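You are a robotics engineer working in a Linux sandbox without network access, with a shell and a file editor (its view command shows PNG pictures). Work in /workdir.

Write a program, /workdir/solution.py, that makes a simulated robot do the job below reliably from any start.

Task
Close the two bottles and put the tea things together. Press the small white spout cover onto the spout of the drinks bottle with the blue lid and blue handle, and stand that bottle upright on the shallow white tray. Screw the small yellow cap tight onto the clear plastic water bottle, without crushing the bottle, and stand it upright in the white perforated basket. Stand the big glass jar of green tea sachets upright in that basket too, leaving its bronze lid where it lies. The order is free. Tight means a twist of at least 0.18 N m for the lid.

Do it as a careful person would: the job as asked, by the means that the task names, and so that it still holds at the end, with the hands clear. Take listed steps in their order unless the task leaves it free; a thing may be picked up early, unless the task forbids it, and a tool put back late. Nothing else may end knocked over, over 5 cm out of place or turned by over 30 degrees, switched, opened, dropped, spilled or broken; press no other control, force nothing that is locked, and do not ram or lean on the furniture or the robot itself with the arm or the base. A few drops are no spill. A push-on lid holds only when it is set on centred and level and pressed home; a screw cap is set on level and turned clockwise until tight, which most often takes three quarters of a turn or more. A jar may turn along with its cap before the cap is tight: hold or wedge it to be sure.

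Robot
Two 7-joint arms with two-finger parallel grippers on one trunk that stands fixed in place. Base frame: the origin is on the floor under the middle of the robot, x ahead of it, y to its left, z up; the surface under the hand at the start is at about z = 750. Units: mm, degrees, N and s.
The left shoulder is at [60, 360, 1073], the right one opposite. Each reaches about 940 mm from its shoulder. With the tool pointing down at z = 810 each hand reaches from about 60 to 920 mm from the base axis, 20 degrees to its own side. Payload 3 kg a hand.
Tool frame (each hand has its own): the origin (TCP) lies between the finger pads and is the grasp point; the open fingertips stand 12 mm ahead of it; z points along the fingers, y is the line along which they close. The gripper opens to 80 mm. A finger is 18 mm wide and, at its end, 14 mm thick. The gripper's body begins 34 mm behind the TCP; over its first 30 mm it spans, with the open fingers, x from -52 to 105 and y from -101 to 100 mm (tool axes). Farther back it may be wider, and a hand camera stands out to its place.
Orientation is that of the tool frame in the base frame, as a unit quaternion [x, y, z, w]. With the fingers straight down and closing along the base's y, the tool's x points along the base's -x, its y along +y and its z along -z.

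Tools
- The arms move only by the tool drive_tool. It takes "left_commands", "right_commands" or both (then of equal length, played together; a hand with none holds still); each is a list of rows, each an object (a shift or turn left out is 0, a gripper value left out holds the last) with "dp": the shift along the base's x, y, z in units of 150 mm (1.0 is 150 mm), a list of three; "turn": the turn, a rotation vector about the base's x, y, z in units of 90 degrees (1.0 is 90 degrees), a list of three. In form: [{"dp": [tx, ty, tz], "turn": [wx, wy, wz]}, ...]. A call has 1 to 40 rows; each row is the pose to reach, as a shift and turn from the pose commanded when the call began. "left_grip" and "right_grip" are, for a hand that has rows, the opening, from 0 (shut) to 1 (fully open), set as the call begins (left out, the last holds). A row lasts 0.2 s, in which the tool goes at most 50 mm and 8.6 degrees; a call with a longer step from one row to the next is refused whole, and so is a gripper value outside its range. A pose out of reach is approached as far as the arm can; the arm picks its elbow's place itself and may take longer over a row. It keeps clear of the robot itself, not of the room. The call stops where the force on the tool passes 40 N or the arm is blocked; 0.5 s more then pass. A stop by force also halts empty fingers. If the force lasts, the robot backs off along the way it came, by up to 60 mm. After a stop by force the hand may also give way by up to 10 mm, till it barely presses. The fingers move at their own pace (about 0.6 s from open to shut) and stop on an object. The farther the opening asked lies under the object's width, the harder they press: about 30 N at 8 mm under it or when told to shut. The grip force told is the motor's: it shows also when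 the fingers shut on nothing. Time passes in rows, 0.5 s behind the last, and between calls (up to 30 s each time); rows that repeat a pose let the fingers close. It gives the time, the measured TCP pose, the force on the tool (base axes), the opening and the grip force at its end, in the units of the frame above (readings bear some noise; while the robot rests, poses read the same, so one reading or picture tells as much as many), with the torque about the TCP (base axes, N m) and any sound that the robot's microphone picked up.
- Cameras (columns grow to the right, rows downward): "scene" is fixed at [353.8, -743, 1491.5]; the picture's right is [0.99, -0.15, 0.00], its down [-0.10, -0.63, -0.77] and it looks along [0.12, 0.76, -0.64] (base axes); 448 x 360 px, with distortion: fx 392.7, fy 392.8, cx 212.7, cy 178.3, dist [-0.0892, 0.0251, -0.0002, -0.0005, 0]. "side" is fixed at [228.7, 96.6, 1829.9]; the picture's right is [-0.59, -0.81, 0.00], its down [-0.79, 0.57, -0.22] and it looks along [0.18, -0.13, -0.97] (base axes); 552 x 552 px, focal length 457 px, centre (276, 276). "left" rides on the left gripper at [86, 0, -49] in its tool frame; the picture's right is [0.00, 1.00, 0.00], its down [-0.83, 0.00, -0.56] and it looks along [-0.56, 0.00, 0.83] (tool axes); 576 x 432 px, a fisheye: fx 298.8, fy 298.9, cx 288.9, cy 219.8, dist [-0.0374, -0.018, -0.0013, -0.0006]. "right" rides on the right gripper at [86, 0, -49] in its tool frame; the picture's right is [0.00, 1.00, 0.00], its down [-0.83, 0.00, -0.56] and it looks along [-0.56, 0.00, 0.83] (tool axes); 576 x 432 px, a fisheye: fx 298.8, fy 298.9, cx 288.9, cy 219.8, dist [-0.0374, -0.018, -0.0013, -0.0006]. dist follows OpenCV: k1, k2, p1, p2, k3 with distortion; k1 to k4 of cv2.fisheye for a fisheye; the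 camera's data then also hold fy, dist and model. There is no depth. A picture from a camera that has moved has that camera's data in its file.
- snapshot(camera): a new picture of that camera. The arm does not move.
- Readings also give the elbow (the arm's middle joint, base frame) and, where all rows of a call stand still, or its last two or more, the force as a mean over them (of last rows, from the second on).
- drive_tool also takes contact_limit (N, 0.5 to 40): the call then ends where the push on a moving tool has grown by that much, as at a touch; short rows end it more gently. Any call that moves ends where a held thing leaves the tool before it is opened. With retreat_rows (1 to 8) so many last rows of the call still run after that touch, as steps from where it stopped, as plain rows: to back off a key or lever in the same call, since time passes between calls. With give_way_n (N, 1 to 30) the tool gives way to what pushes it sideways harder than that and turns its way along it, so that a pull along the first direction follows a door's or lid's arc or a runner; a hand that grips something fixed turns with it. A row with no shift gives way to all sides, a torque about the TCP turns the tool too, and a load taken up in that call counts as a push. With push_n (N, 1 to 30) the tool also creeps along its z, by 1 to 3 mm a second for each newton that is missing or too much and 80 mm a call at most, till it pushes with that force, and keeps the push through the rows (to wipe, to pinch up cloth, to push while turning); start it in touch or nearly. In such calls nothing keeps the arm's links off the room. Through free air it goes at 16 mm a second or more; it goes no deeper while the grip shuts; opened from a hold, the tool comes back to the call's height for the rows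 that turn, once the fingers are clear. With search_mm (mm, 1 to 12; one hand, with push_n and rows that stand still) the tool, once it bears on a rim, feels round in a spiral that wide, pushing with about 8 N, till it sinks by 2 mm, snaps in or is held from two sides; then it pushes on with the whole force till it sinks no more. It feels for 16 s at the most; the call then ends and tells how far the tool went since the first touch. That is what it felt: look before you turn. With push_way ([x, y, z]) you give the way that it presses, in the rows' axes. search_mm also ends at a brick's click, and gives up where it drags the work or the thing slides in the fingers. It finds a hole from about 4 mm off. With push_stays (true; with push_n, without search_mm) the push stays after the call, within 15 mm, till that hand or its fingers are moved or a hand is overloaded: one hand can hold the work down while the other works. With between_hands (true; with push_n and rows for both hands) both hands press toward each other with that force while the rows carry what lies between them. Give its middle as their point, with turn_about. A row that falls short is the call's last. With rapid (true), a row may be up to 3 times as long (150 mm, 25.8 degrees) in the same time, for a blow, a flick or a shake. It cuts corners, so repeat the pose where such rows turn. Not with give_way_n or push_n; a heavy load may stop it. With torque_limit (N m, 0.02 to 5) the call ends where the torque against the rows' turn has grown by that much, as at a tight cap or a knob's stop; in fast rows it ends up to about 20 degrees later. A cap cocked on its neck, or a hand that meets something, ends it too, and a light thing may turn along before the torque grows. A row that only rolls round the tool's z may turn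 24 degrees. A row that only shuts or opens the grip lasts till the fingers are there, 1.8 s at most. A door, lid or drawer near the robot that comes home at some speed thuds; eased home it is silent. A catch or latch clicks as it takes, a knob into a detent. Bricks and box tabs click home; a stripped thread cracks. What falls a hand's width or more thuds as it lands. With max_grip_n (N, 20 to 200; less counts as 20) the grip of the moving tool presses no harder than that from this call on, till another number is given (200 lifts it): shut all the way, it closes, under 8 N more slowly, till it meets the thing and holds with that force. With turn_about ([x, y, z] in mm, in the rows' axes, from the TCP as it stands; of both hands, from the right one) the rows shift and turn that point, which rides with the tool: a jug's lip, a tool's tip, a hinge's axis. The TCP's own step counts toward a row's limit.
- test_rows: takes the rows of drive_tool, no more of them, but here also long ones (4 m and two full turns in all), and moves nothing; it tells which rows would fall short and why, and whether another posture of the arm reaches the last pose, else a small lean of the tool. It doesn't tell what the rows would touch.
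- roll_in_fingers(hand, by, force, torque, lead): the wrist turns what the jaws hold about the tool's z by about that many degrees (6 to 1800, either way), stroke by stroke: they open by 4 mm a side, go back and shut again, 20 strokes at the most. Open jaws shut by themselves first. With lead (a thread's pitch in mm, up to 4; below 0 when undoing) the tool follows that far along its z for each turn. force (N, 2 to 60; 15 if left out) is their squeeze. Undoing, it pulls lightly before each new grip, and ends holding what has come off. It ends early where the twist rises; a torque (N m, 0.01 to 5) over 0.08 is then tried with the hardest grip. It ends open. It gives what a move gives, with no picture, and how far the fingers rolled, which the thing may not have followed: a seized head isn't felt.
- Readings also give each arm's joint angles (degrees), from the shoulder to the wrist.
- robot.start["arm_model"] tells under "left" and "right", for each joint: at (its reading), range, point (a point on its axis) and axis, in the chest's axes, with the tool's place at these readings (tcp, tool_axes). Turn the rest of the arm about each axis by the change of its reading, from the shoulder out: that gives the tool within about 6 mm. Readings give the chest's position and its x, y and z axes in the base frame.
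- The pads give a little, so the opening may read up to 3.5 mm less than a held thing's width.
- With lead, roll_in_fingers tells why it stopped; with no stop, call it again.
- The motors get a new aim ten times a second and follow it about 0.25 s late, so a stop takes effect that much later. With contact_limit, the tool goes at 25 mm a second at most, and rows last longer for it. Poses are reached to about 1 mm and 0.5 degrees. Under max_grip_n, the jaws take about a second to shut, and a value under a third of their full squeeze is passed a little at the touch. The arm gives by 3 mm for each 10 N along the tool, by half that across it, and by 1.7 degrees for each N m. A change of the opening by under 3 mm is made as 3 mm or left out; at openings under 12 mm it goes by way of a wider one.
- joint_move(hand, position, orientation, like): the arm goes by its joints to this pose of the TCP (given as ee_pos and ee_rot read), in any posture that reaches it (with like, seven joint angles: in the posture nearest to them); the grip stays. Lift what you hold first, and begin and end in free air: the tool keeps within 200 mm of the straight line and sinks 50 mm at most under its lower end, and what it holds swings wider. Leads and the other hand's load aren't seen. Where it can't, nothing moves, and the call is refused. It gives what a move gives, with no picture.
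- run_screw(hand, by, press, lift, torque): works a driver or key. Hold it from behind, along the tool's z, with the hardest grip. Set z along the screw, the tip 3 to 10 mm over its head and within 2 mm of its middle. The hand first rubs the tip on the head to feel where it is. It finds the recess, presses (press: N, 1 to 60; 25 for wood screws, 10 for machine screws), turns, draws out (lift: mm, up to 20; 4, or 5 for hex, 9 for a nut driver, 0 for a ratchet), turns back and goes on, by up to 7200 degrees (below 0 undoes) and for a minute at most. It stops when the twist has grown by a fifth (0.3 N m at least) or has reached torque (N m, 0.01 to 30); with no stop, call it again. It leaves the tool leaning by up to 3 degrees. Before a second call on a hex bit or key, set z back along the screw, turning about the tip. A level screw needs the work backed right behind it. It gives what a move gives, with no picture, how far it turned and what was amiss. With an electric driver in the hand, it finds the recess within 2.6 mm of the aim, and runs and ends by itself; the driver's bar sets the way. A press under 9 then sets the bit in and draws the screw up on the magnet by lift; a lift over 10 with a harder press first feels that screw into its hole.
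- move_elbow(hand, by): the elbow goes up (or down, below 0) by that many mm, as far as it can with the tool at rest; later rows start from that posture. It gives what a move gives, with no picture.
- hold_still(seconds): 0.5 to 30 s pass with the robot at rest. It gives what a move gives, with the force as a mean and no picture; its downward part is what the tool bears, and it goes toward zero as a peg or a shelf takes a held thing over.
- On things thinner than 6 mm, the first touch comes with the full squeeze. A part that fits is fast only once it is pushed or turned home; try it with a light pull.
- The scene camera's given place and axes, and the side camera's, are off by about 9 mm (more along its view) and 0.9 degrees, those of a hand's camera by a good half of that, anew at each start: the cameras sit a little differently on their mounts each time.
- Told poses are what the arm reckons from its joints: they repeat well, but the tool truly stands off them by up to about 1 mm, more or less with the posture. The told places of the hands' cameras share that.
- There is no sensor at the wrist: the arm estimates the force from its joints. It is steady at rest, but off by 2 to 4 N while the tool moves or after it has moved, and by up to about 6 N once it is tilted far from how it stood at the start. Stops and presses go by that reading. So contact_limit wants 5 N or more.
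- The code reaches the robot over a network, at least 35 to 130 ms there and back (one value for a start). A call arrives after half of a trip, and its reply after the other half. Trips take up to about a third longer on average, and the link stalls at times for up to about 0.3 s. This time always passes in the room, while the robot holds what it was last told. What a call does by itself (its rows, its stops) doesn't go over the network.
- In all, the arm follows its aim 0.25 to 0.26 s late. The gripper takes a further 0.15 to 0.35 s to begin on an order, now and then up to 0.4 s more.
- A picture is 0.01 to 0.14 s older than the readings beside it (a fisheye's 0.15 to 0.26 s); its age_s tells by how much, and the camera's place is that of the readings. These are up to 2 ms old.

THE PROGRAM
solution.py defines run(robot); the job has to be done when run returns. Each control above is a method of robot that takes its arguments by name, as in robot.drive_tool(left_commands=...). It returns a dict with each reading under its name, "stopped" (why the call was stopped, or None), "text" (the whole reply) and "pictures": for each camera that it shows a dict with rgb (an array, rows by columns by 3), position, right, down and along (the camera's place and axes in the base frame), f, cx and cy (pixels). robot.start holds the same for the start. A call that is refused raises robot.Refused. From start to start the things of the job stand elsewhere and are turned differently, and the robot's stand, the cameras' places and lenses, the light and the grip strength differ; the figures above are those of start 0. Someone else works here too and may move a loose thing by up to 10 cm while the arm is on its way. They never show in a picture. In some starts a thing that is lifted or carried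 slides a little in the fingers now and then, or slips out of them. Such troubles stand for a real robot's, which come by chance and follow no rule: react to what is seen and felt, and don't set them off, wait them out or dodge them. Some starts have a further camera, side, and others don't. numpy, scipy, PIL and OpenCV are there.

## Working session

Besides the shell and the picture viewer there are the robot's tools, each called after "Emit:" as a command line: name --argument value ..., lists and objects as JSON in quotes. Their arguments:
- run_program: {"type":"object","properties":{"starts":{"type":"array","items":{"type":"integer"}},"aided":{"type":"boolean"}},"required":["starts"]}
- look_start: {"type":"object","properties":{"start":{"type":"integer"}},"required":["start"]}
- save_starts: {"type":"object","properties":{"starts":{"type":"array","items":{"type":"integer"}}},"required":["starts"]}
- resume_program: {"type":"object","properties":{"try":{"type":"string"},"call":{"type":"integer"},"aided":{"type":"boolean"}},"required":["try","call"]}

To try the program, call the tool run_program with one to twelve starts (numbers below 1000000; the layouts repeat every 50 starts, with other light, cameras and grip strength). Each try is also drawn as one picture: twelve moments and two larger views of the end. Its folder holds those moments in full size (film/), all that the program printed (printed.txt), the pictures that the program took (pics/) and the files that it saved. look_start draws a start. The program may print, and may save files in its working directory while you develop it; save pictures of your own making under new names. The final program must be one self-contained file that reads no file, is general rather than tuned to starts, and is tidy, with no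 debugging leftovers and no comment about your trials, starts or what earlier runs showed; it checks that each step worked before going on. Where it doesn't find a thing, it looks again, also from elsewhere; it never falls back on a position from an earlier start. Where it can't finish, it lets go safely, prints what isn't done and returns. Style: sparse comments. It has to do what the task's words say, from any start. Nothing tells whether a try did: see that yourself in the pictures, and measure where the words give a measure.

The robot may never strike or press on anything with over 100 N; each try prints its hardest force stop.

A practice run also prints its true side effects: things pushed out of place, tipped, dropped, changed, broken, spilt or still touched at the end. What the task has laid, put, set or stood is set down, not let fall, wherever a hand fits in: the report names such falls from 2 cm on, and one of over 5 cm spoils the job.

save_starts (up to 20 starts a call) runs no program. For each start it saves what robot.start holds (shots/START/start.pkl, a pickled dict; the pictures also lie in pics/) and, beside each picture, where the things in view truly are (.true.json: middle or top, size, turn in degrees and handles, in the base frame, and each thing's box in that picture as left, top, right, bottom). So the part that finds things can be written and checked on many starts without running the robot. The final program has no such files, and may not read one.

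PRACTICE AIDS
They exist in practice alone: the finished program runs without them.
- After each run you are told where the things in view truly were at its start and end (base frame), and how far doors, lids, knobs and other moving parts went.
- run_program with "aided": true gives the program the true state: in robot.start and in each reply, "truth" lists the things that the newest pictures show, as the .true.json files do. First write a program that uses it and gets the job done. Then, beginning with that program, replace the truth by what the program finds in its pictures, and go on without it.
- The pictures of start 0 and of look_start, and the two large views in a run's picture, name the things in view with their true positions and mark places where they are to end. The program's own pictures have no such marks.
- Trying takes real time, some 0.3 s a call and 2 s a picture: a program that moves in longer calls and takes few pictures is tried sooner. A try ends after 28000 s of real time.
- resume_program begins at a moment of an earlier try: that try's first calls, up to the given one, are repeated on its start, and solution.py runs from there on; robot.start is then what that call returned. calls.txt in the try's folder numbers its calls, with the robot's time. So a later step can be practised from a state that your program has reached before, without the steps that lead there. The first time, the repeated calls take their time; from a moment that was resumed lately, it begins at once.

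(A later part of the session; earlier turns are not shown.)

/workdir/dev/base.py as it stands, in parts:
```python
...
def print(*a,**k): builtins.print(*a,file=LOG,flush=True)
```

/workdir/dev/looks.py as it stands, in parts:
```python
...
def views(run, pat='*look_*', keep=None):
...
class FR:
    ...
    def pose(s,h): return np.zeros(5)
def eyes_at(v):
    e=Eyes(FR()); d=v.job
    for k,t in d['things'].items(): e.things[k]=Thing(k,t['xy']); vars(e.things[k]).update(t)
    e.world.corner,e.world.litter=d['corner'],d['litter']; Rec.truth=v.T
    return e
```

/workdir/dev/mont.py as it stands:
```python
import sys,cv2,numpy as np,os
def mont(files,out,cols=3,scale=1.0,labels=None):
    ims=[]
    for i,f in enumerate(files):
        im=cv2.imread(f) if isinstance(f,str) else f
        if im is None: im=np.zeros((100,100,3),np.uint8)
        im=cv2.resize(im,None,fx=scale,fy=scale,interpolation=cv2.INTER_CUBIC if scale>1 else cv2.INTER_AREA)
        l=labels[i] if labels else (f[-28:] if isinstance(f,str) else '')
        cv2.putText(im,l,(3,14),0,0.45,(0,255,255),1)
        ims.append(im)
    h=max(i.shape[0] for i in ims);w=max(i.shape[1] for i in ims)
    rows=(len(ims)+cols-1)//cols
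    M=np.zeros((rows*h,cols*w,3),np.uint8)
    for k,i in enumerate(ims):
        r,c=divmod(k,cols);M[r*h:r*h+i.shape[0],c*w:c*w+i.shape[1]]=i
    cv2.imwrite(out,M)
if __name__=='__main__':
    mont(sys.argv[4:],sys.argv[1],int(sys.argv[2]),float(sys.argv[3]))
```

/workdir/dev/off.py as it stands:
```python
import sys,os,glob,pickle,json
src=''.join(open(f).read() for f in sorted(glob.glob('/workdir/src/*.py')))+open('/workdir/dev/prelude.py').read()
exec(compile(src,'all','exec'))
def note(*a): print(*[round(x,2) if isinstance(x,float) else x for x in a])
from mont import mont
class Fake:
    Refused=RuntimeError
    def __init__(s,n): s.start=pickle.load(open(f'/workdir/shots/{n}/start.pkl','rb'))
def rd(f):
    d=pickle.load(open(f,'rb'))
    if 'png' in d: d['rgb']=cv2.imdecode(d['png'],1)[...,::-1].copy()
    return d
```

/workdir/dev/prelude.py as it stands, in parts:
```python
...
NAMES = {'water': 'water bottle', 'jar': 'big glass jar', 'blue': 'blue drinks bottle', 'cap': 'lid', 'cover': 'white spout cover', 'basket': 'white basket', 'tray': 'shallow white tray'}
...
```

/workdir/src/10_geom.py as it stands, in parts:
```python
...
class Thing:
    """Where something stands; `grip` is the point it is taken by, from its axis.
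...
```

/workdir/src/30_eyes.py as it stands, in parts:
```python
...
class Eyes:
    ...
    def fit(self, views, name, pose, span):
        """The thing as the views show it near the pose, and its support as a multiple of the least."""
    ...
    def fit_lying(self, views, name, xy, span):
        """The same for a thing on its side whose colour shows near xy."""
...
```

```bash
cd /workdir && ls dev runs | head -150; cat dev/mk.sh dev/prelude.py dev/looks.py dev/l6.py dev/l3.py
```

```text
dev:
base.py
c1.py
c2.py
c3.py
c4.py
c5.py
c6.py
cal.py
data.py
e1.py
e10.py
e11.py
e12.py
e13.py
e14.py
e15.py
e2.py
e3.py
e4.py
e5.py
e6.py
e7.py
e8.py
e9.py
empty.py
kin.py
l1.py
l2.py
l3.py
l4.py
l5.py
l6.py
lg.sh
looks.py
meas.py
mk.sh
mm.sh
mock.py
mont.py
off.py
p1.py
p2.py
p3.py
plan0.py
prelude.py
r1.py
r2.py
r3.py
r4.py
r5.py
rep.py
setup0.py
shapes.py
show.py
summ.py
t1.py
t2.py
t3.py
t4.py
teyes.py
undef.py
vis0.py

runs:
003_start0
004_start17
004_start5
005_start0
006_start0
007_start0
008_start0
009_start0
010_start0
011_start0
012_start0
013_start0
014_start0
014_start17
015_start0
016_start1
016_start2
016_start3
016_start4
016_start5
016_start6
016_start7
016_start8
017_start1
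017_start5
018_start5
019_start5
020_start10
020_start11
020_start12
020_start13
020_start14
020_start15
020_start16
020_start9
021_start10
021_start11
021_start12
021_start13
021_start17
021_start18
021_start19
021_start20
021_start21
021_start22
022_start53
022_start55
022_start58
022_start64
022_start70
022_start74
023_start19
024_start19
#!/bin/bash
cd /workdir; cat src/*.py dev/prelude.py $1 > solution.py; python3 -c "import ast;ast.parse(open('solution.py').read())"


import pickle as _pk, time as _time, builtins as _b, traceback as _tb
np.set_printoptions(precision=1, suppress=True, linewidth=200)
_LOG = None
def note(*a):
    global _LOG
    if _LOG is None: _LOG = open('log.txt', 'w')
    _b.print(f'[{Rec.n}|{Rec.t:.0f}]', *[round(x, 2) if isinstance(x, float) else x for x in a], file=_LOG, flush=True)
WATCH = ['water bottle', 'big glass jar', 'blue bottle lid', 'lid', 'white spout cover', 'white plastic basket', 'shallow white tray', 'pink phone', 'game controller', 'bronze jar lid']
class Rec:
    job = None; n = 0; t = 0; truth = {}; k = 0; tag = ''
    def __init__(s, r):
        s.r = r; s.start = r.start; s.Refused = r.Refused; s.last = r.start; s.eat(r.start)
    def eat(s, r):
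        if 'left_ee_pos' in r: s.last = r; Rec.t = r['t']
        for x in r.get('truth') or []:
            o = Rec.truth.get(x['name']); Rec.truth[x['name']] = x
            if o and 'centre' in o and 'centre' in x and 'sachet' not in x['name'] and x['name'] in WATCH:
                d = np.linalg.norm(np.subtract(o['centre'], x['centre']))
                near = min(np.linalg.norm(np.subtract(s.last[h + '_ee_pos'], x['centre'])[:2]) + 99 * (s.last[h + '_grasp_force'] < 8) for h in HANDS)
                if (d > 4 and near > 60) or abs(o.get('tilt', 0) - x.get('tilt', 0)) > 2:
                    note('MOVED', x['name'], o['centre'], '->', x['centre'], 'yaw', o['yaw'], x['yaw'], 'tilt', x.get('tilt'), 'L', s.last['left_ee_pos'], 'R', s.last['right_ee_pos'])
        if r.get('text') and 'heard' in r['text']: note('HEARD', [l for l in r['text'].splitlines() if 'heard' in l])
        if r.get('stopped') and 'as much as was asked' not in r['stopped']: note('STOP', r['stopped'][:200])
    def __getattr__(s, name):
        f = getattr(s.r, name)
        def g(**kw):
            r = f(**kw)
            if name != 'test_rows': Rec.n += 1
            s.eat(r)
            if name == 'snapshot':
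                c = kw['camera']; d = dict(r['pictures'][c]); d.pop('rgb')
                d.update(cam=c, truth=r.get('truth'), n=Rec.n, tag=Rec.tag, state={k: v for k, v in s.last.items() if k.startswith(('left_', 'right_'))})
                d['png'] = cv2.imencode('.png', r['pictures'][c]['rgb'][..., ::-1])[1]
                d['job'] = dump_job(Rec.job)
                _pk.dump(d, open(f'v{Rec.n:03d}_{c}_{Rec.tag}.pkl', 'wb')); Rec.tag = ''
            return r
        return g
def st(rig, h, tag=''):
    L = rig.state
    note(tag, h, rig.pose(h), 'F', L[h+'_wrist_force'], 'M', L[h+'_moment'], 'gap', L[h+'_finger_gap'], 'gf', L[h+'_grasp_force'], 'q', np.round(L[h+'_joint angles']).astype(int), (L.get('stopped') or '')[:70])
NAMES = {'water': 'water bottle', 'jar': 'big glass jar', 'blue': 'blue drinks bottle', 'cap': 'lid', 'cover': 'white spout cover', 'basket': 'white basket', 'tray': 'shallow white tray'}
def tr(*names):
    for n in names:
        t = Rec.truth.get(NAMES.get(n, n))
        if t: note('    T', n, t.get('centre', t.get('top')), 'yaw', t['yaw'], 'tilt', t.get('tilt'), t.get('foot_top_z'))
def true_thing(n, T=None):
    t = (T or Rec.truth).get(NAMES[n])
    if not t: return None
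    xy = np.array(t.get('centre', t.get('top'))[:2]); foot = t.get('foot_top_z', [750])[0]
    if n == 'blue':
        return Thing(n, xy - 21 * heading(t['yaw']), t['yaw'], foot, turned([2.7, -7.3], t['yaw']))
    return Thing(n, xy, t['yaw'], foot, tilt=round(t.get('tilt', 0) / 90) * 90)
def chk(t, score, *more):
    u = true_thing(t.name)
    err = '' if u is None else (t.xy + t.grip - u.xy - u.grip, round(wrap(t.yaw - u.yaw, 180 if t.name in BOXES else 360), 1) if t.name in ('blue', 'tray', 'basket') else '')
    note('  see', t.name, t.xy, 'closed' * bool(t.closed), f'TILT {t.tilt} yaw {t.yaw:.0f}' * bool(t.tilt), 'score', float(score), *more, *err)
def dump_job(j):
    if j is None: return None
    return dict(things={k: dict(vars(t)) for k, t in j.things.items()}, corner=j.world.corner, litter=j.world.litter, done=set(j.done), load=dict(j.load),
                cams={h: dict(vars(c)) for h, c in j.eyes.cameras.items()}, table=None if j.eyes.table is None else np.packbits(j.eyes.table), angles=dict(j.rig.angles))
def load_job(j, d):
    for k, t in d['things'].items(): j.things[k] = Thing(k, t['xy']); vars(j.things[k]).update(t)
    j.world.corner, j.world.litter, j.done, j.load = d['corner'], d['litter'], d['done'], d['load']; j.rig.angles.update(d['angles'])
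    for h, c in d['cams'].items(): vars(j.eyes.cameras[h]).update(c)
    sh = j.eyes.chart.xy.shape[:2]; j.eyes.table = np.unpackbits(d['table'])[:sh[0] * sh[1]].reshape(sh) > 0
"""Close-up views of newer runs, with the cameras as the program had them."""
from data import *
def views(run, pat='*look_*', keep=None):
    T={}
    for f in sorted(glob.glob(f'{run}/v*.pkl')):
        d=pickle.load(open(f,'rb'))
        for t in d['truth'] or []: T[t['name']]=t
        import fnmatch
        if not fnmatch.fnmatch(os.path.basename(f),pat+'.pkl') or not d.get('job') or (keep and not keep(d)): continue
        d['rgb']=cv2.imdecode(d['png'],1)[...,::-1].copy(); h=d['cam']
        cam=Camera(d,np.array(d['state'][h+'_ee_pos'])); vars(cam).update(d['job']['cams'][h])
        v=View(d,cam,pose_of(d['state'],h),d['state'][h+'_finger_gap'])
        v.T=dict(T); v.tag=d['tag']; v.hand=h; v.rgb=d['rgb']; v.n=d['n']; v.run=run; v.state=d['state']; v.job=d['job']
        yield v
class FR:
    def __init__(s): s.world=World(); s.robot=Fake(0)
    def pose(s,h): return np.zeros(5)
def eyes_at(v):
    e=Eyes(FR()); d=v.job
    for k,t in d['things'].items(): e.things[k]=Thing(k,t['xy']); vars(e.things[k]).update(t)
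    e.world.corner,e.world.litter=d['corner'],d['litter']; Rec.truth=v.T
    return e
from looks import *
import off,time
off.note=lambda *a:None
off.chk=lambda t,s,*m:print('     ',t.name,t.xy,'tilt',t.tilt,'yaw %.0f'%t.yaw,'score %.2f'%s,*m)
def groups(run):
    g=[]
    for v in views(run,'*survey'):
        if g and (v.n-g[-1].n>9 or (v.hand=='left' and g[-1].hand=='right')): yield g; g=[]
        g.append(v)
    yield g
def setup(g):
    e=eyes_at(g[-1]); sh=e.chart.xy.shape[:2]; e.table=np.unpackbits(g[-1].job['table'])[:sh[0]*sh[1]].reshape(sh)>0
    return e
if __name__=='__main__':
  for run in sys.argv[1:]:
    run='/workdir/runs/'+run; seen=set()
    G=[g for g in groups(run) if g[-1].job['table'] is not None]
    for g in G:
        for n in ('cap','cover','blue','water'):
            t=g[-1].T[NAMES[n]]; key=(n,*t['centre'])
            if t.get('tilt',0)>45 and key not in seen and t['centre'][2]<800:
                seen.add(key); e=setup(g); t0=time.time()
                print(run[-7:],g[0].n,len(g),n,t['centre'],t['tilt'],t['yaw'],g[-1].T['blue bottle lid']['centre'] if n=='blue' else '')
                if n in HOLLOW: e.things.pop(n,None)
                e.find(g,n); print('      %.1fs'%(time.time()-t0))
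from looks import *
import off
off.note=lambda *a:None
from collections import defaultdict
R=defaultdict(list)
for run in sorted(glob.glob('/workdir/runs/02*_start*')) if len(sys.argv)<3 else sorted(glob.glob(f'/workdir/runs/{sys.argv[2]}_start*')):
    for v in views(run,'*look_'+sys.argv[1]):
        e=eyes_at(v); n=v.tag[5:]; u=true_thing(n,v.T)
        t,s=e.fit([v],n,e.things[n].pose(),12)
        print(run[-7:],v.n,'lean %3.0f rise %3.0f gap %2.0f'%(v.pose[4],v.pose[2]-u.foot-GRIPS[n][0],v.gap),'score %.2f'%s,t.xy+t.grip-u.xy-u.grip,'%.0f'%wrap(t.yaw-u.yaw) if n=='blue' else '',bool(t.closed)*'closed')
```

```bash
cd /workdir && dev/mk.sh dev/empty.py && cat dev/off.py dev/data.py | head -60; ls runs/022_start58 | head -80 | tr '\n' ' '; cat dev/e14.py
```

```text
import sys,os,glob,pickle,json
src=''.join(open(f).read() for f in sorted(glob.glob('/workdir/src/*.py')))+open('/workdir/dev/prelude.py').read()
exec(compile(src,'all','exec'))
def note(*a): print(*[round(x,2) if isinstance(x,float) else x for x in a])
from mont import mont
class Fake:
    Refused=RuntimeError
    def __init__(s,n): s.start=pickle.load(open(f'/workdir/shots/{n}/start.pkl','rb'))
def rd(f):
    d=pickle.load(open(f,'rb'))
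    if 'png' in d: d['rgb']=cv2.imdecode(d['png'],1)[...,::-1].copy()
    return d
from off import *
np.set_printoptions(precision=2,suppress=True,linewidth=200)
def pose_of(state,h):
    a=Rotation.from_quat(state[h+'_ee_rot']).as_matrix()
    return np.r_[state[h+'_ee_pos'],np.degrees(np.arctan2(-a[0,1],a[1,1])),np.degrees(np.arctan2(-a[2,0],-a[2,2]))]
def load(run):
    cams={}; vs=[]; T={}
    for f in sorted(glob.glob(f'{run}/v*.pkl')):
        d=rd(f); h=d['cam']
        if h not in HANDS: continue
        if h not in cams: cams[h]=Camera(d,np.array(d['state'][h+'_ee_pos']))
        v=View(d,cams[h],pose_of(d['state'],h),d['state'][h+'_finger_gap'])
        for t in d['truth'] or []: T[t['name']]=t
        v.T=dict(T); v.fresh={t['name'] for t in d['truth'] or []}; v.tag=d['tag']; v.hand=h; v.rgb=d['rgb']; v.n=d['n']; v.run=run; v.gap=d['state'][h+'_finger_gap']; v.state=d['state']; vs.append(v)
    return cams,vs
RUNS=sorted(glob.glob('/workdir/runs/014_*'))+sorted(glob.glob('/workdir/runs/016_*'))
def ready(run,force=False):
    cams,vs=load(run); f=run+'/cal.pk'
    sv=[v for v in vs if v.tag in('first','survey')]
    T=sv[-1].T; d=np.round((true_thing('jar',T).xy-[705,-38.5])/50)*50
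    for v in vs: v.shift=d
    if force or not os.path.exists(f):
        calibrate(sv)
        G=at_height(mesh(np.arange(300,800,10),np.arange(-300,300,10))+d,750)
        for h in HANDS:
            out=[]
            for v in sv:
                if v.hand==h: c,ok=v.sample(v.project(G)[None]); out.append(c[ok>0])
            cams[h].wood=np.median(np.concatenate(out),0)
        pickle.dump({h:(c.mount,c.wood) for h,c in cams.items()},open(f,'wb'))
    for h,(m,w) in pickle.load(open(f,'rb')).items(): cams[h].mount=m; cams[h].wood=w
    return cams,vs
def draw(v,shape,p,im=None,col=(0,0,255),s=1):
    im=cv2.resize(v.rgb[...,::-1],None,fx=s,fy=s,interpolation=cv2.INTER_CUBIC) if im is None else im
    A=own_axes(p)
    for (P,_,_),_ in shape((v.frame()[0]-p[:3])@A):
        for u in v.project(p[:3]+P@A.T): cv2.circle(im,tuple(np.int32(((u+0.5)*s-0.5)*16)),8,col,-1,cv2.LINE_AA,4)
    return im
def crop(v,shape,p,size=220,**k):
    A=own_axes(p); U=np.concatenate([v.project(p[:3]+P@A.T) for (P,_,_),_ in shape((v.frame()[0]-p[:3])@A)])
    c=(U.min(0)+U.max(0))/2; w=(U.max(0)-U.min(0)).max()*1.3+10; s=size/w
    im=draw(v,shape,p,s=s,**k); return cv2.getRectSubPix(im,(size,size),tuple(map(float,c*s)))
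calls.txt film film.png log.txt pics printed.txt solution.py v002_left_first.pkl v004_right_first.pkl v008_left_survey.pkl v010_left_survey.pkl v012_left_survey.pkl v015_left_survey.pkl v017_left_survey.pkl v020_right_survey.pkl v022_right_survey.pkl v024_right_survey.pkl v027_right_survey.pkl v029_right_survey.pkl v039_left_survey.pkl v041_left_survey.pkl v043_left_survey.pkl v047_right_survey.pkl v049_right_survey.pkl v051_right_survey.pkl v055_left_near_cap.pkl v057_left_near_cap.pkl v059_left_near_cap.pkl v072_left_survey.pkl v074_left_survey.pkl v076_left_survey.pkl v080_right_survey.pkl v082_right_survey.pkl v084_right_survey.pkl v091_left_near_cap.pkl v093_left_near_cap.pkl v096_left_near_cap.pkl v110_left_survey.pkl v112_left_survey.pkl v114_left_survey.pkl v121_right_survey.pkl v123_right_survey.pkl v125_right_survey.pkl v129_left_near_cap.pkl v131_left_near_cap.pkl v133_left_near_cap.pkl v143_left_survey.pkl v145_left_survey.pkl v147_left_survey.pkl v154_right_survey.pkl v156_right_survey.pkl v158_right_survey.pkl v165_right_near_cover.pkl v167_right_near_cover.pkl v169_right_near_cover.pkl v179_left_survey.pkl v181_left_survey.pkl v183_left_survey.pkl v187_right_survey.pkl v189_right_survey.pkl v191_right_survey.pkl v196_left_near_cover.pkl v198_left_near_cover.pkl v200_left_near_cover.pkl v210_left_survey.pkl v212_left_survey.pkl v214_left_survey.pkl v218_right_survey.pkl v220_right_survey.pkl v222_right_survey.pkl v229_right_near_cover.pkl v231_right_near_cover.pkl v233_right_near_cover.pkl v236_left_look_water.pkl v246_left_look_water.pkl v256_left_survey.pkl v258_left_survey.pkl v260_left_survey.pkl v267_right_survey.pkl v269_right_survey.pkl 

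def run(robot):
    """Drop the small parts and topple the bottles, to see how they come to lie and what they look like."""
    rng = np.random.default_rng(int(sum(robot.start['left_ee_pos']) * 10))
    robot = Rec(robot); job = Job(robot); rig, eyes = job.rig, job.eyes
    job.survey()
    def tour():
        job.clear_hands(); eyes.tour(TOURS[0])
    def closeups(n, c, k=3):
        for _ in range(20):
            h = HANDS[rng.integers(2)]; p = make_pose(c[:2], TABLE + rng.choice([60, 80, 110]) + 60 * (n in ('blue', 'water')), rng.uniform(-170, 60) * SIDE[h], rng.choice([0, 0, -20, -45]))
            if k and rig.rate(h, p[None], 60, 20)[0] < np.inf:
                with suppress(Setback):
                    rig.park(OTHER[h]); rig.travel(h, p, 60); Rec.tag = 'near_' + n; eyes.snap(h); k -= 1
    for n in ('cap', 'cover'):
        for i in range(3):
            try:
                t = Rec.truth[NAMES[n]]; job.things[n] = th = Thing(n, t['centre'][:2])
                h = min(HANDS, key=lambda h: job.straight_way(h, th)[0]); cost, way = job.straight_way(h, th)
                if cost == np.inf: break
                g = job.grasp_pose(th, way); g[2] = TABLE + 15
                job.clear_hands(); rig.travel(h, g + UP * 60, 70, onward=[g], target=n); rig.feel(h, g); rig.grip(h, 0, max_grip_n=200); rig.move(h, g + UP * 60)
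                del job.things[n]
                spots, spare = job.world.free_spots(60); spot = spots[(np.linalg.norm(spots - (560, 50), axis=1) - 2 * spare + rng.uniform(0, 80, len(spots))).argmin()]
                z = rng.uniform(60, 330); rig.travel(h, make_pose(spot, TABLE + z, way[0], rng.uniform(-8, 8)))
                rig.drive(h, [rig.pose(h) + np.r_[k * 8 * heading(rng.uniform(0, 360) * 0 + 30 * i), 0, 0, 0] for k in range(1, 6)], 80)
                tour(); t = Rec.truth[NAMES[n]]
                note('DROPPED', n, 'from', spot, round(z), 'to', t['centre'], 'tilt', t.get('tilt'), 'yaw', t['yaw'], t)
                job.things[n] = Thing(n, t['centre'][:2]); closeups(n, t['centre'])
            except Setback as why:
                note('SETBACK', why)
    n = ('blue', 'water')[rng.integers(2)]
    try:
        spots, spare = job.world.free_spots(60, [n]); order = np.argsort(np.linalg.norm(spots - (560, 50), axis=1) - 2 * spare)
        job.clear_hands(); job.move_thing(n, [Thing(n, s) for s in spread(spots[order], 50, 3)])
        h = min(HANDS, key=lambda h: job.straight_way(h, job.things[n])[0]); way = job.straight_way(h, job.things[n])[1]
        for i in range(3):
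            g = job.take(h, n, way); rig.move(h, g + UP * 19)
            d = heading(rng.uniform(0, 360)); v = (10, 22, 40)[i]
            rig.drive(h, [g + UP * 19 + np.r_[k * v * d, 0, 0, 0] for k in range(1, 5)], 60)
            job.load.clear(); rig.move(h, rig.pose(h) + UP * 60); tour(); t = Rec.truth[NAMES[n]]
            note('DROPPED', n, v, 'from', g, 'to', t['centre'], 'tilt', t.get('tilt'), t)
            if t.get('tilt', 0) > 10: break
            eyes.survey([n])
        else:
            g = job.take(h, n, way); rig.move(h, g + [0, 0, 25, 0, -35]); rig.grip(h, 60); job.load.clear(); rig.move(h, rig.pose(h) + UP * 60); tour(); t = Rec.truth[NAMES[n]]
            note('TOPPLED', n, t)
        job.things.pop(n); closeups(n, t['centre'], 4)
    except Setback as why:
        note('SETBACK', why)
    job.clear_hands()
```

```bash
cd /workdir && cat dev/mock.py dev/mm.sh dev/rep.py dev/lg.sh
```

```text
"""Kinematic stand-in for planning checks: python3 mock.py [-v] layouts (>=100: shuffled layouts)"""
from off import *
import off,time,inspect
V='-v' in sys.argv
if not V: off.note=lambda *a:None
off.st=lambda *a:None; off.tr=lambda *a:None
def truth(n):
    T={}
    for f in glob.glob(f'/workdir/shots/{n}/pics/*.true.json'):
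        for t in json.load(open(f))['things']: T[t['name']]=t
    for f in sorted(glob.glob(f'/workdir/runs/*_start{n}/v*survey.pkl')+glob.glob(f'/workdir/runs/*_start{n+50}/v*survey.pkl'))[:10]:
        for t in pickle.load(open(f,'rb'))['truth'] or []: T.setdefault(t['name'],t)
    th={k:true_thing(k,T) for k in NAMES}
    d=np.round((th['jar'].xy-[705,-38.5])/50)*50
    th['cap']=Thing('cap',d+[580,150]); th['cover']=Thing('cover',d+[540,40])
    return th,d
def base(d):
    w=World(); w.corner=np.array([250,445.])+d
    w.litter=[(637+d[0],304+d[1],4,64,27,17,0,805),(822+d[0],-200+d[1],0,35,30,17,0,805),(597+d[0],-385+d[1],0,56,22,17,0,805)]
    return w
def layout(n):
    if n<100:
        th,d=truth(n); w=base(d); w.things.update(th); return w if all(th.values()) else None
    rng=np.random.default_rng(n)
    while True:
        th,d=truth(rng.integers(30)); w=base(d); w.things.update({k:th[k] for k in('jar','cap','cover')}); ok=True
        for k in('basket','tray','water','blue'):
            for _ in range(30):
                t,e=truth(rng.integers(30)); t=t[k]
                if t is None: continue
                if k in BOXES and abs(e[0]-d[0])>50: continue
                t.xy=t.xy-e+d+rng.uniform(-25,25,2)
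                if k=='blue': t.yaw=rng.uniform(-180,180); t.grip=turned(SPOUT,t.yaw)
                S=w.solids()
                if k in BOXES: g=S.plan_distance(t.xy+turned(mesh(*[np.linspace(-.5,.5,9)]*2)*BOXES[k][:2],t.yaw)).min()
                else: g=min(S.plan_distance(np.array(c[:2])).min()-c[2] for c in t.columns())
                if g>(3 if k in BOXES else 8): w.things[k]=t; break
            else: ok=False
        if ok: return w
RNG=np.random.default_rng(int(os.environ.get('SEED',0)))
class MRobot(Fake):
    def snapshot(s,**k): pass
class MRig(Rig):
    def call(s,control,**a):
        S=s.state=dict(s.state,stopped=None,text=''); s.calls+=1
        h=a.get('hand') or ('left' if 'left_commands' in a else 'right'); arm=s.arms[h]; q=s.joints(h)
        who=[f.function for f in inspect.stack(0)[1:6]]
        if control=='joint_move': q=arm.solve(s.pose(h)[None],np.radians(a['like']))[0][0]
        if control=='move_elbow':
            ez=lambda q:arm.balls(q)[...,4,2]
            for _ in range(150):
                g=(ez(q+1e-3*np.eye(7))-ez(q)); q2,sh=arm.solve(s.pose(h)[None],np.clip(q+0.05*unit(g),arm.low,arm.high),30)
                if sh[0]>1: break
                q=q2[0]
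        if control=='roll_in_fingers': S['fingers rolled']=230; S['stopped']='torque'
        if control=='drive_tool':
            g=a.get(h+'_grip')
            if g is not None: S[h+'_finger_gap']=g*80 if g>0 else 62 if 'steadying' in who else 30.5 if 'tighten' in who else s.job.width
            if a.get('push_n',0)>15: s.heard+='snap'
            if 'tighten' in who: S[OTHER[h]+'_moment']=[0,0,S[OTHER[h]+'_moment'][2]-0.4]
            p0=np.array(S[h+'_ee_pos']); R0=Rotation.from_quat(S[h+'_ee_rot']); last=np.zeros(6); rows=a[h+'_commands']
            assert len(rows)<=40
            for r in rows:
                x=np.r_[r.get('dp',[0,0,0]),r.get('turn',[0,0,0])]
                assert np.linalg.norm((x-last)[:3])*150<=50 and (Rotation.from_rotvec(x[3:]*90,degrees=True)*Rotation.from_rotvec(last[3:]*90,degrees=True).inv()).magnitude()<=np.radians(8.6),(who,x,last); last=x
                p=p0+x[:3]*150
                if 'contact_limit' in a and ('set_down' in who or 'seat' in who): p[2]=max(p[2],p0[2]+rows[-1]['dp'][2]*150+(6 if 'set_down' in who else 4))
                S[h+'_ee_pos']=p; S[h+'_ee_rot']=(Rotation.from_rotvec(x[3:]*90,degrees=True)*R0).as_quat()
                pose=s.pose(h); s.angles[h]=pose[3:]; q,short=arm.solve(pose[None],q); q=q[0]
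                if short[0]>3: s.bad.add(('short',who[2],who[3]))
                skip=[n for n in (s.job.load.get(h),s.job.target) if n]+(['water'] if 'steadying' in who else [])
                room=s.clearance(h,q,pose,s.gap(h),solids=s.world.solids(skip))
                if room<s.room[0] and 'learn_room' not in who[:3]: s.room=(round(float(room)),*who[1:4])
            d=s.drift(h,q,pose)
            if d>s.worst[0] and pose[2]<1040 and 'steadying' not in who and pose[4]<70: s.worst=(round(float(d)),*who[2:5])
        S[h+'_joint angles']=np.degrees(q)
        return S
class MEyes(Eyes):
    def snap(s,h): return None
    def find_table(s,v): s.world.corner=s.true.corner; s.table=1
    def find(s,v,n):
        if n not in s.things and n in s.true.things: s.things[n]=s.true.things.pop(n)
        if n in s.things: s.things[n].xy=s.things[n].xy+RNG.normal(0,1.5,2)
        return True
    def find_litter(s,v): s.world.litter=s.true.litter
    def look(s,h,n):
        j=s.job; j.target=n
        if n=='blue' and 'snap' in s.rig.heard: s.things[n].closed=True
        j.width=j.grip_of(n)[2]; s.things[n].xy=s.things[n].xy+RNG.normal(0,0.7,2); return s.things[n]
    def confirm(s,h,b): pass
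    def slide(s,*a): return np.zeros(3)
off.Rig=MRig; off.Eyes=MEyes; off.calibrate=lambda v:None
def make(n):
    w=layout(n)
    if w is None: return None
    job=Job(MRobot(n%30)); r=job.rig; r.job=job.eyes.job=job; job.eyes.true=w; job.target=None; job.world.corner=w.corner
    r.calls=0; r.bad=set(); r.room=(99,); r.worst=(0,)
    return job
if __name__=='__main__':
    for n in [int(a) for a in sys.argv[1:] if a[0]!='-']:
        job=make(n); t=time.time()
        if job is None: continue
        job.run(); r=job.rig
        print(n,'calls',r.calls,'room',*r.room,'| drift',*r.worst,r.bad or '','%.0fs'%(time.time()-t),flush=True)
#!/bin/bash
# mm.sh FROM TO
cd /workdir/dev; export OMP_NUM_THREADS=1 OPENBLAS_NUM_THREADS=1
timeout 570 python3 mock.py $(seq $1 2 $2) > /tmp/m1.txt 2>&1 &
timeout 570 python3 mock.py $(seq $(($1+1)) 2 $2) > /tmp/m2.txt 2>&1; wait; cat /tmp/m1.txt /tmp/m2.txt | cut -c1-170
"""The stand-in, begun from the state saved with a picture of a run."""
from mock import *
import mock
def job_from(run,n):
    run='/workdir/runs/'+run
    f=[f for f in sorted(glob.glob(f'{run}/v*.pkl')) if int(os.path.basename(f)[1:4])<=n][-1]
    d=pickle.load(open(f,'rb'))
    job=Job(MRobot(int(run.split('start')[1])%30)); r=job.rig; r.job=job.eyes.job=job; job.target=None
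    r.calls=0; r.bad=set(); r.room=(99,); r.worst=(0,)
    load_job(job,d['job']); job.eyes.true=World(); job.eyes.true.corner=job.world.corner
    r.state=dict(r.state,**d['state'])
    return job
def why(rig,hand,route,width=80,every=1):
    q,path,ok=rig.follow(hand,route); room=rig.clearance(hand,q,path,width)
    print(np.c_[path,np.degrees(q),room,100*rig.arms[hand].strain(q)][::every].round().astype(int),ok)
#!/bin/bash
# usage: lg.sh RUN [pattern]
for d in /workdir/runs/$1_start*; do echo "== $(basename $d)"; grep -E "${2:-MOVED|STOP|SETBACK|LOST|missing|skipped|searched|rolled|set down|HEARD}" $d/log.txt | grep -v "STOP the twist" | cut -c1-${3:-190}; done
```

```bash
cd /workdir/dev && cat > l7.py <<'E'
from looks import *
import off,time
LOG=[]
off.note=lambda *a:LOG.append(a)
for run in sorted(glob.glob('/workdir/runs/022_start*')):
    for v in views(run,'*near_*'):
        n=v.tag[5:]; t=v.T[NAMES[n]]
        if n not in sys.argv[1:]: continue
        e=eyes_at(v); c=np.array(t['centre'][:2]); tilt=t.get('tilt',0); LOG.clear()
        out=f"{run[-7:]} {v.n} {n} z{v.pose[2]-750:.0f} lean{v.pose[4]:.0f} true tilt {tilt:.0f} yaw {t['yaw']:.0f} z {t['centre'][2]-750:.0f}|"
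        e.things[n]=Thing(n,c+(2,-2))
        a,s=e.fit([v],n,e.things[n].pose(),12)
        b,s2=e.fit_lying([v],n,c+(2,-2),12)
        print(out,'up %.2f'%s,a.xy-c,'hollow %.2f'%LOG[0][1],'| lying %.2f'%s2,b.xy-c,'%.0f'%b.yaw)
E
python3 l7.py cap cover
```

```text
start53 55 cap z80 lean-0 true tilt 0 yaw -90 z 6| up 2.08 [-0.25  1.38] hollow 0.13 | lying 1.34 [-6.93  4.91] -28
start53 57 cap z80 lean-20 true tilt 0 yaw -90 z 6| up 2.17 [0.12 0.44] hollow -0.00 | lying 0.91 [-3.46  4.67] -52
start53 59 cap z60 lean-20 true tilt 0 yaw -90 z 6| up 2.17 [-0.06  0.81] hollow -0.01 | lying 0.97 [-2.37  4.16] -57
start53 94 cap z60 lean-45 true tilt 0 yaw -93 z 6| up 2.18 [ 0.12 -0.5 ] hollow -0.08 | lying 0.26 [-3.45 -2.98] 50
start53 96 cap z80 lean-45 true tilt 0 yaw -93 z 6| up 2.25 [ 0.31 -0.69] hollow -0.10 | lying 0.32 [-1.49 -3.56] 69
start53 98 cap z110 lean-20 true tilt 0 yaw -93 z 6| up 2.03 [0.31 0.44] hollow -0.06 | lying 0.95 [-0.44  0.53] 16
start53 124 cap z109 lean-45 true tilt 0 yaw -93 z 6| up -0.01 [-1.  1.] hollow -0.01 | lying 0.03 [-7.52 11.58] 41
start53 126 cap z61 lean-0 true tilt 0 yaw -93 z 6| up -0.09 [  4.06 -14.  ] hollow -0.03 | lying 0.04 [13.49 -2.54] -47
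start53 128 cap z109 lean0 true tilt 0 yaw -93 z 6| up 0.02 [-13.94 -11.94] hollow -0.02 | lying 0.07 [-10.99  -8.26] 6
start53 160 cover z110 lean-0 true tilt 0 yaw -105 z 15| up 2.67 [ 1.06 -0.69] hollow -0.01 | lying 1.46 [ 3.04 -2.52] -49
start53 162 cover z60 lean-20 true tilt 0 yaw -105 z 15| up 2.67 [ 1.44 -0.5 ] hollow -0.03 | lying 1.08 [ 3.45 -1.08] -25
start53 164 cover z60 lean-20 true tilt 0 yaw -105 z 15| up 1.99 [-0.81  1.38] hollow -0.01 | lying 0.97 [-1.7   3.41] -55
start53 193 cover z110 lean-20 true tilt 0 yaw -105 z 15| up 2.10 [-0.25 -0.69] hollow -0.01 | lying 1.08 [ 0.07 -1.28] 25
start53 195 cover z60 lean-20 true tilt 0 yaw -105 z 15| up 2.17 [-0.62 -0.31] hollow -0.04 | lying 1.01 [-3.19 -0.73] 3
start53 197 cover z60 lean0 true tilt 0 yaw -105 z 15| up 1.84 [ 0.31 -0.69] hollow -0.01 | lying 1.02 [ 0.5  -6.47] -90
start55 56 cap z110 lean0 true tilt 0 yaw -90 z 6| up -0.03 [ 6.69 -9.31] hollow 0.00 | lying -0.02 [-3.98 -0.11] 84
start55 59 cap z80 lean-45 true tilt 0 yaw -90 z 6| up -0.02 [-11.69  11.5 ] hollow -0.01 | lying 0.05 [16.67 -9.05] -11
start55 62 cap z110 lean-45 true tilt 0 yaw -90 z 6| up 0.02 [-5.12 11.88] hollow -0.04 | lying 0.02 [15.52 12.2 ] -74
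start55 89 cap z110 lean0 true tilt 0 yaw -90 z 6| up -0.04 [ 13.06 -11.75] hollow -0.02 | lying 0.02 [11.53 -9.46] 87
start55 91 cap z60 lean-0 true tilt 0 yaw -90 z 6| up -0.04 [ 11.75 -14.94] hollow -0.02 | lying 0.02 [-10.77  10.14] 39
start55 120 cap z110 lean0 true tilt 180 yaw -6 z 6| up 1.81 [1.62 0.44] hollow 0.39 | lying 1.32 [-3.13 -4.39] 48
start55 122 cap z80 lean0 true tilt 180 yaw -6 z 6| up 1.86 [0.31 0.62] hollow 0.40 | lying 1.51 [-6.73 -2.29] 22
start55 124 cap z110 lean-0 true tilt 180 yaw -6 z 6| up 1.86 [-0.25  0.81] hollow 0.36 | lying 1.24 [-4.21 -2.46] 30
start55 153 cover z110 lean-20 true tilt 90 yaw -70 z 12| up 0.21 [ 2.  -0.5] hollow -0.03 | lying 0.77 [-0.23  0.36] 20
start55 155 cover z110 lean0 true tilt 90 yaw -70 z 12| up 0.55 [-2.12 -5.56] hollow -0.02 | lying 2.66 [ 0.18 -0.67] 21
start55 158 cover z110 lean0 true tilt 90 yaw -70 z 12| up 0.32 [ 7.81 -7.25] hollow -0.02 | lying 1.27 [-0.6  -0.01] 21
start58 55 cap z60 lean-45 true tilt 0 yaw -84 z 6| up 2.09 [ 1.06 -0.69] hollow -0.15 | lying 0.42 [ 2.07 -4.13] -68
start58 57 cap z60 lean-45 true tilt 0 yaw -84 z 6| up 2.13 [ 0.69 -0.69] hollow -0.11 | lying 0.38 [-0.78 -3.97] 80
start58 59 cap z80 lean-0 true tilt 0 yaw -84 z 6| up 2.08 [-0.25 -0.69] hollow -0.04 | lying 1.41 [-0.74  7.34] -85
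start58 91 cap z60 lean0 true tilt 0 yaw -84 z 6| up 0.02 [ 3.69 -0.31] hollow -0.02 | lying 0.00 [ -6.87 -18.74] 3
start58 93 cap z80 lean-0 true tilt 0 yaw -84 z 6| up -0.02 [2.56 3.81] hollow -0.01 | lying 0.03 [-4.87 -9.12] -34
start58 96 cap z110 lean-0 true tilt 0 yaw -84 z 6| up -0.05 [ 8.75 -3.5 ] hollow -0.01 | lying 0.08 [-7.64 -0.47] 56
start58 129 cap z110 lean-20 true tilt 0 yaw -84 z 6| up -0.03 [12.88 -0.31] hollow -0.00 | lying -0.01 [ 12.99 -13.25] -4
start58 131 cap z110 lean-20 true tilt 0 yaw -84 z 6| up 0.04 [ -3.06 -11.38] hollow -0.01 | lying 0.07 [-2.46  0.03] -1
start58 133 cap z80 lean-45 true tilt 0 yaw -84 z 6| up 0.09 [ 3.5  -9.69] hollow -0.01 | lying 0.12 [ -4.89 -11.58] -8
start58 165 cover z110 lean-0 true tilt 90 yaw -15 z 12| up 0.66 [-4.    0.25] hollow -0.10 | lying 2.68 [-0.15  0.37] 76
start58 167 cover z110 lean-0 true tilt 90 yaw -15 z 12| up 0.24 [ 8.56 -1.62] hollow -0.10 | lying 1.87 [0.35 0.14] 73
start58 169 cover z80 lean0 true tilt 90 yaw -15 z 12| up 1.42 [-0.81 -3.5 ] hollow -0.07 | lying 2.73 [-0.47  0.01] 75
start58 196 cover z80 lean-20 true tilt 180 yaw 52 z 15| up 1.86 [-1.56 -1.44] hollow 0.54 | lying 0.97 [-3.27 -2.17] 17
start58 198 cover z110 lean-0 true tilt 180 yaw 52 z 15| up 2.44 [-0.25  0.06] hollow 0.53 | lying 1.29 [ 1.94 -1.42] -29
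start58 200 cover z81 lean-45 true tilt 180 yaw 52 z 15| up 1.86 [-1.38 -2.  ] hollow 0.50 | lying 0.67 [1.91 0.42] 50
start58 229 cover z80 lean-0 true tilt 180 yaw -10 z 15| up 2.40 [-1.    0.25] hollow 0.52 | lying 1.47 [-0.21  3.65] 67
start58 231 cover z110 lean-0 true tilt 180 yaw -10 z 15| up 2.74 [-0.62 -0.12] hollow 0.54 | lying 1.30 [ 1.44 -0.21] 2
start58 233 cover z80 lean0 true tilt 180 yaw -10 z 15| up 2.68 [0.12 0.25] hollow 0.53 | lying 1.58 [4.38 1.87] 19
start64 58 cap z109 lean-45 true tilt 0 yaw -90 z 6| up 0.00 [-15.25 -19.25] hollow 0.00 | lying 0.00 [-20.21 -22.32] -19
start64 60 cap z81 lean-45 true tilt 0 yaw -90 z 6| up -0.06 [-4.38  4.38] hollow 0.00 | lying 0.00 [ 8.7  16.12] -14
start64 63 cap z60 lean0 true tilt 0 yaw -90 z 6| up -0.06 [13.25  7.  ] hollow 0.04 | lying -0.03 [  4.9 -12.9] 51
start64 95 cap z60 lean0 true tilt 180 yaw -5 z 6| up 1.78 [-1.19 -0.5 ] hollow 0.39 | lying 1.06 [3.76 6.64] 59
start64 97 cap z111 lean-20 true tilt 180 yaw -5 z 6| up 1.97 [ 0.12 -1.25] hollow 0.43 | lying 0.90 [-0.47  0.32] 51
start64 99 cap z80 lean-20 true tilt 180 yaw -5 z 6| up 1.92 [-1.38  0.06] hollow 0.38 | lying 1.09 [2.61 0.21] 11
start64 129 cap z80 lean0 true tilt 180 yaw -5 z 6| up 0.00 [ 15.69 -13.62] hollow -0.05 | lying 0.07 [  5.25 -13.6 ] 7
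start64 131 cap z60 lean-45 true tilt 180 yaw -5 z 6| up 0.03 [ 14.38 -11.56] hollow -0.03 | lying 0.13 [  6.26 -12.  ] -6
start64 133 cap z60 lean0 true tilt 180 yaw -5 z 6| up -0.03 [ 15.5  -13.44] hollow -0.03 | lying 1.16 [-7.82 16.33] 50
start70 55 cap z59 lean0 true tilt 0 yaw -90 z 6| up 2.23 [0.12 0.81] hollow 0.12 | lying 1.17 [-9.2  -0.06] 8
start70 57 cap z110 lean-45 true tilt 0 yaw -90 z 6| up 2.32 [-1.    0.25] hollow -0.11 | lying 0.27 [-4.1   3.53] -48
start70 59 cap z61 lean-0 true tilt 0 yaw -90 z 6| up 2.24 [-0.81  0.06] hollow 0.08 | lying 1.18 [ 7.23 -4.  ] -25
start70 94 cap z80 lean-0 true tilt 0 yaw -90 z 6| up -0.05 [  8.   -14.19] hollow 0.00 | lying 0.03 [13.12 14.24] 88
start70 96 cap z80 lean-0 true tilt 0 yaw -90 z 6| up -0.03 [ 0.31 -2.19] hollow 0.00 | lying 0.08 [6.48 8.69] -84
start70 98 cap z80 lean-45 true tilt 0 yaw -90 z 6| up -0.07 [  9.69 -16.44] hollow -0.02 | lying 0.00 [ -8.38 -10.7 ] 30
start70 124 cover z110 lean-0 true tilt 0 yaw -89 z 15| up 2.71 [ 0.69 -0.5 ] hollow -0.01 | lying 1.50 [ 2.56 -2.32] -51
start70 127 cover z109 lean-45 true tilt 0 yaw -89 z 15| up 2.15 [-1.56 -0.12] hollow -0.01 | lying 0.70 [-3.52 -3.48] 81
start70 129 cover z61 lean-20 true tilt 0 yaw -89 z 15| up 2.66 [0.12 0.25] hollow -0.01 | lying 1.07 [-0.12  1.03] 83
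start70 161 cover z79 lean0 true tilt 0 yaw -88 z 15| up 2.11 [-0.25 -0.12] hollow -0.00 | lying 1.59 [-1.03  3.98] -79
start70 163 cover z111 lean-0 true tilt 0 yaw -88 z 15| up 0.99 [-0.62  0.62] hollow -0.01 | lying 0.92 [-2.75  3.21] -16
start70 165 cover z59 lean0 true tilt 0 yaw -88 z 15| up 2.70 [0.12 1.  ] hollow 0.00 | lying 1.67 [4.16 2.45] 21
start70 194 cover z81 lean-0 true tilt 180 yaw -124 z 15| up 2.49 [0.12 1.19] hollow 0.53 | lying 1.64 [3.24 3.98] 43
start70 196 cover z80 lean-20 true tilt 180 yaw -124 z 15| up 2.01 [-1.    1.19] hollow 0.56 | lying 0.91 [-0.27  1.67] -34
start70 198 cover z60 lean0 true tilt 180 yaw -124 z 15| up 2.29 [0.12 1.19] hollow 0.51 | lying 1.33 [2.94 4.63] 54
start74 55 cap z60 lean0 true tilt 0 yaw -90 z 6| up -0.06 [-10.38 -14.  ] hollow -0.02 | lying 1.05 [20.75 -3.58] 14
start74 57 cap z60 lean-0 true tilt 0 yaw -90 z 6| up -0.03 [-11.31  13.  ] hollow -0.02 | lying 0.93 [21.97  5.26] 1
start74 59 cap z109 lean-0 true tilt 0 yaw -90 z 6| up -0.04 [ -6.62 -12.5 ] hollow -0.02 | lying 0.03 [ 2.36 -4.7 ] 2
start74 88 cap z110 lean-20 true tilt 180 yaw 20 z 6| up 1.87 [0.5  0.06] hollow 0.41 | lying 0.91 [-0.14 -0.06] 42
start74 90 cap z60 lean-0 true tilt 180 yaw 20 z 6| up 1.85 [ 0.69 -0.12] hollow 0.32 | lying 1.29 [-7.75  2.76] -21
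start74 92 cap z110 lean-0 true tilt 180 yaw 20 z 6| up 1.94 [ 0.31 -0.12] hollow 0.43 | lying 1.24 [-3.01  2.45] -76
start74 121 cap z110 lean-0 true tilt 180 yaw 20 z 6| up 0.04 [-5.69 -0.31] hollow 0.01 | lying 0.06 [-12.11   4.06] 8
start74 123 cap z111 lean0 true tilt 180 yaw 20 z 6| up -0.00 [-5.88 -7.62] hollow -0.00 | lying 0.03 [-12.43  -6.34] -31
start74 125 cap z110 lean-20 true tilt 180 yaw 20 z 6| up -0.03 [-5.88 -4.62] hollow -0.02 | lying 0.02 [-15.31 -12.47] -6
start74 154 cover z60 lean-0 true tilt 0 yaw -90 z 15| up 0.09 [7.81 9.06] hollow -0.02 | lying 0.17 [ 9.6  19.51] 86
start74 156 cover z111 lean0 true tilt 0 yaw -90 z 15| up -0.00 [-12.25   1.94] hollow -0.01 | lying 0.07 [-6.    2.16] 90
start74 158 cover z109 lean0 true tilt 0 yaw -90 z 15| up -0.06 [-12.06   7.56] hollow -0.02 | lying 0.02 [-6.62 13.91] 88
start74 187 cover z61 lean-20 true tilt 0 yaw -90 z 15| up -0.11 [-12.06   9.06] hollow -0.01 | lying -0.06 [-6.77  0.93] -81
start74 189 cover z80 lean0 true tilt 0 yaw -90 z 15| up 0.09 [13.44 11.31] hollow -0.02 | lying 0.08 [-15.94  -7.96] -89
start74 191 cover z60 lean-20 true tilt 0 yaw -90 z 15| up -0.12 [-3.62 -2.94] hollow 0.00 | lying -0.04 [-6.9  -7.74] -88
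start74 218 cover z110 lean0 true tilt 0 yaw -90 z 15| up 0.02 [-5.31  9.44] hollow -0.05 | lying 0.12 [-9.91  8.63] -48
start74 220 cover z110 lean0 true tilt 0 yaw -90 z 15| up -0.02 [-4.94  9.44] hollow -0.06 | lying 0.08 [-8.93  8.27] -57
start74 222 cover z80 lean-0 true tilt 0 yaw -90 z 15| up -0.05 [-11.12 -13.81] hollow -0.02 | lying 0.10 [-9.97 -7.6 ] -27
```

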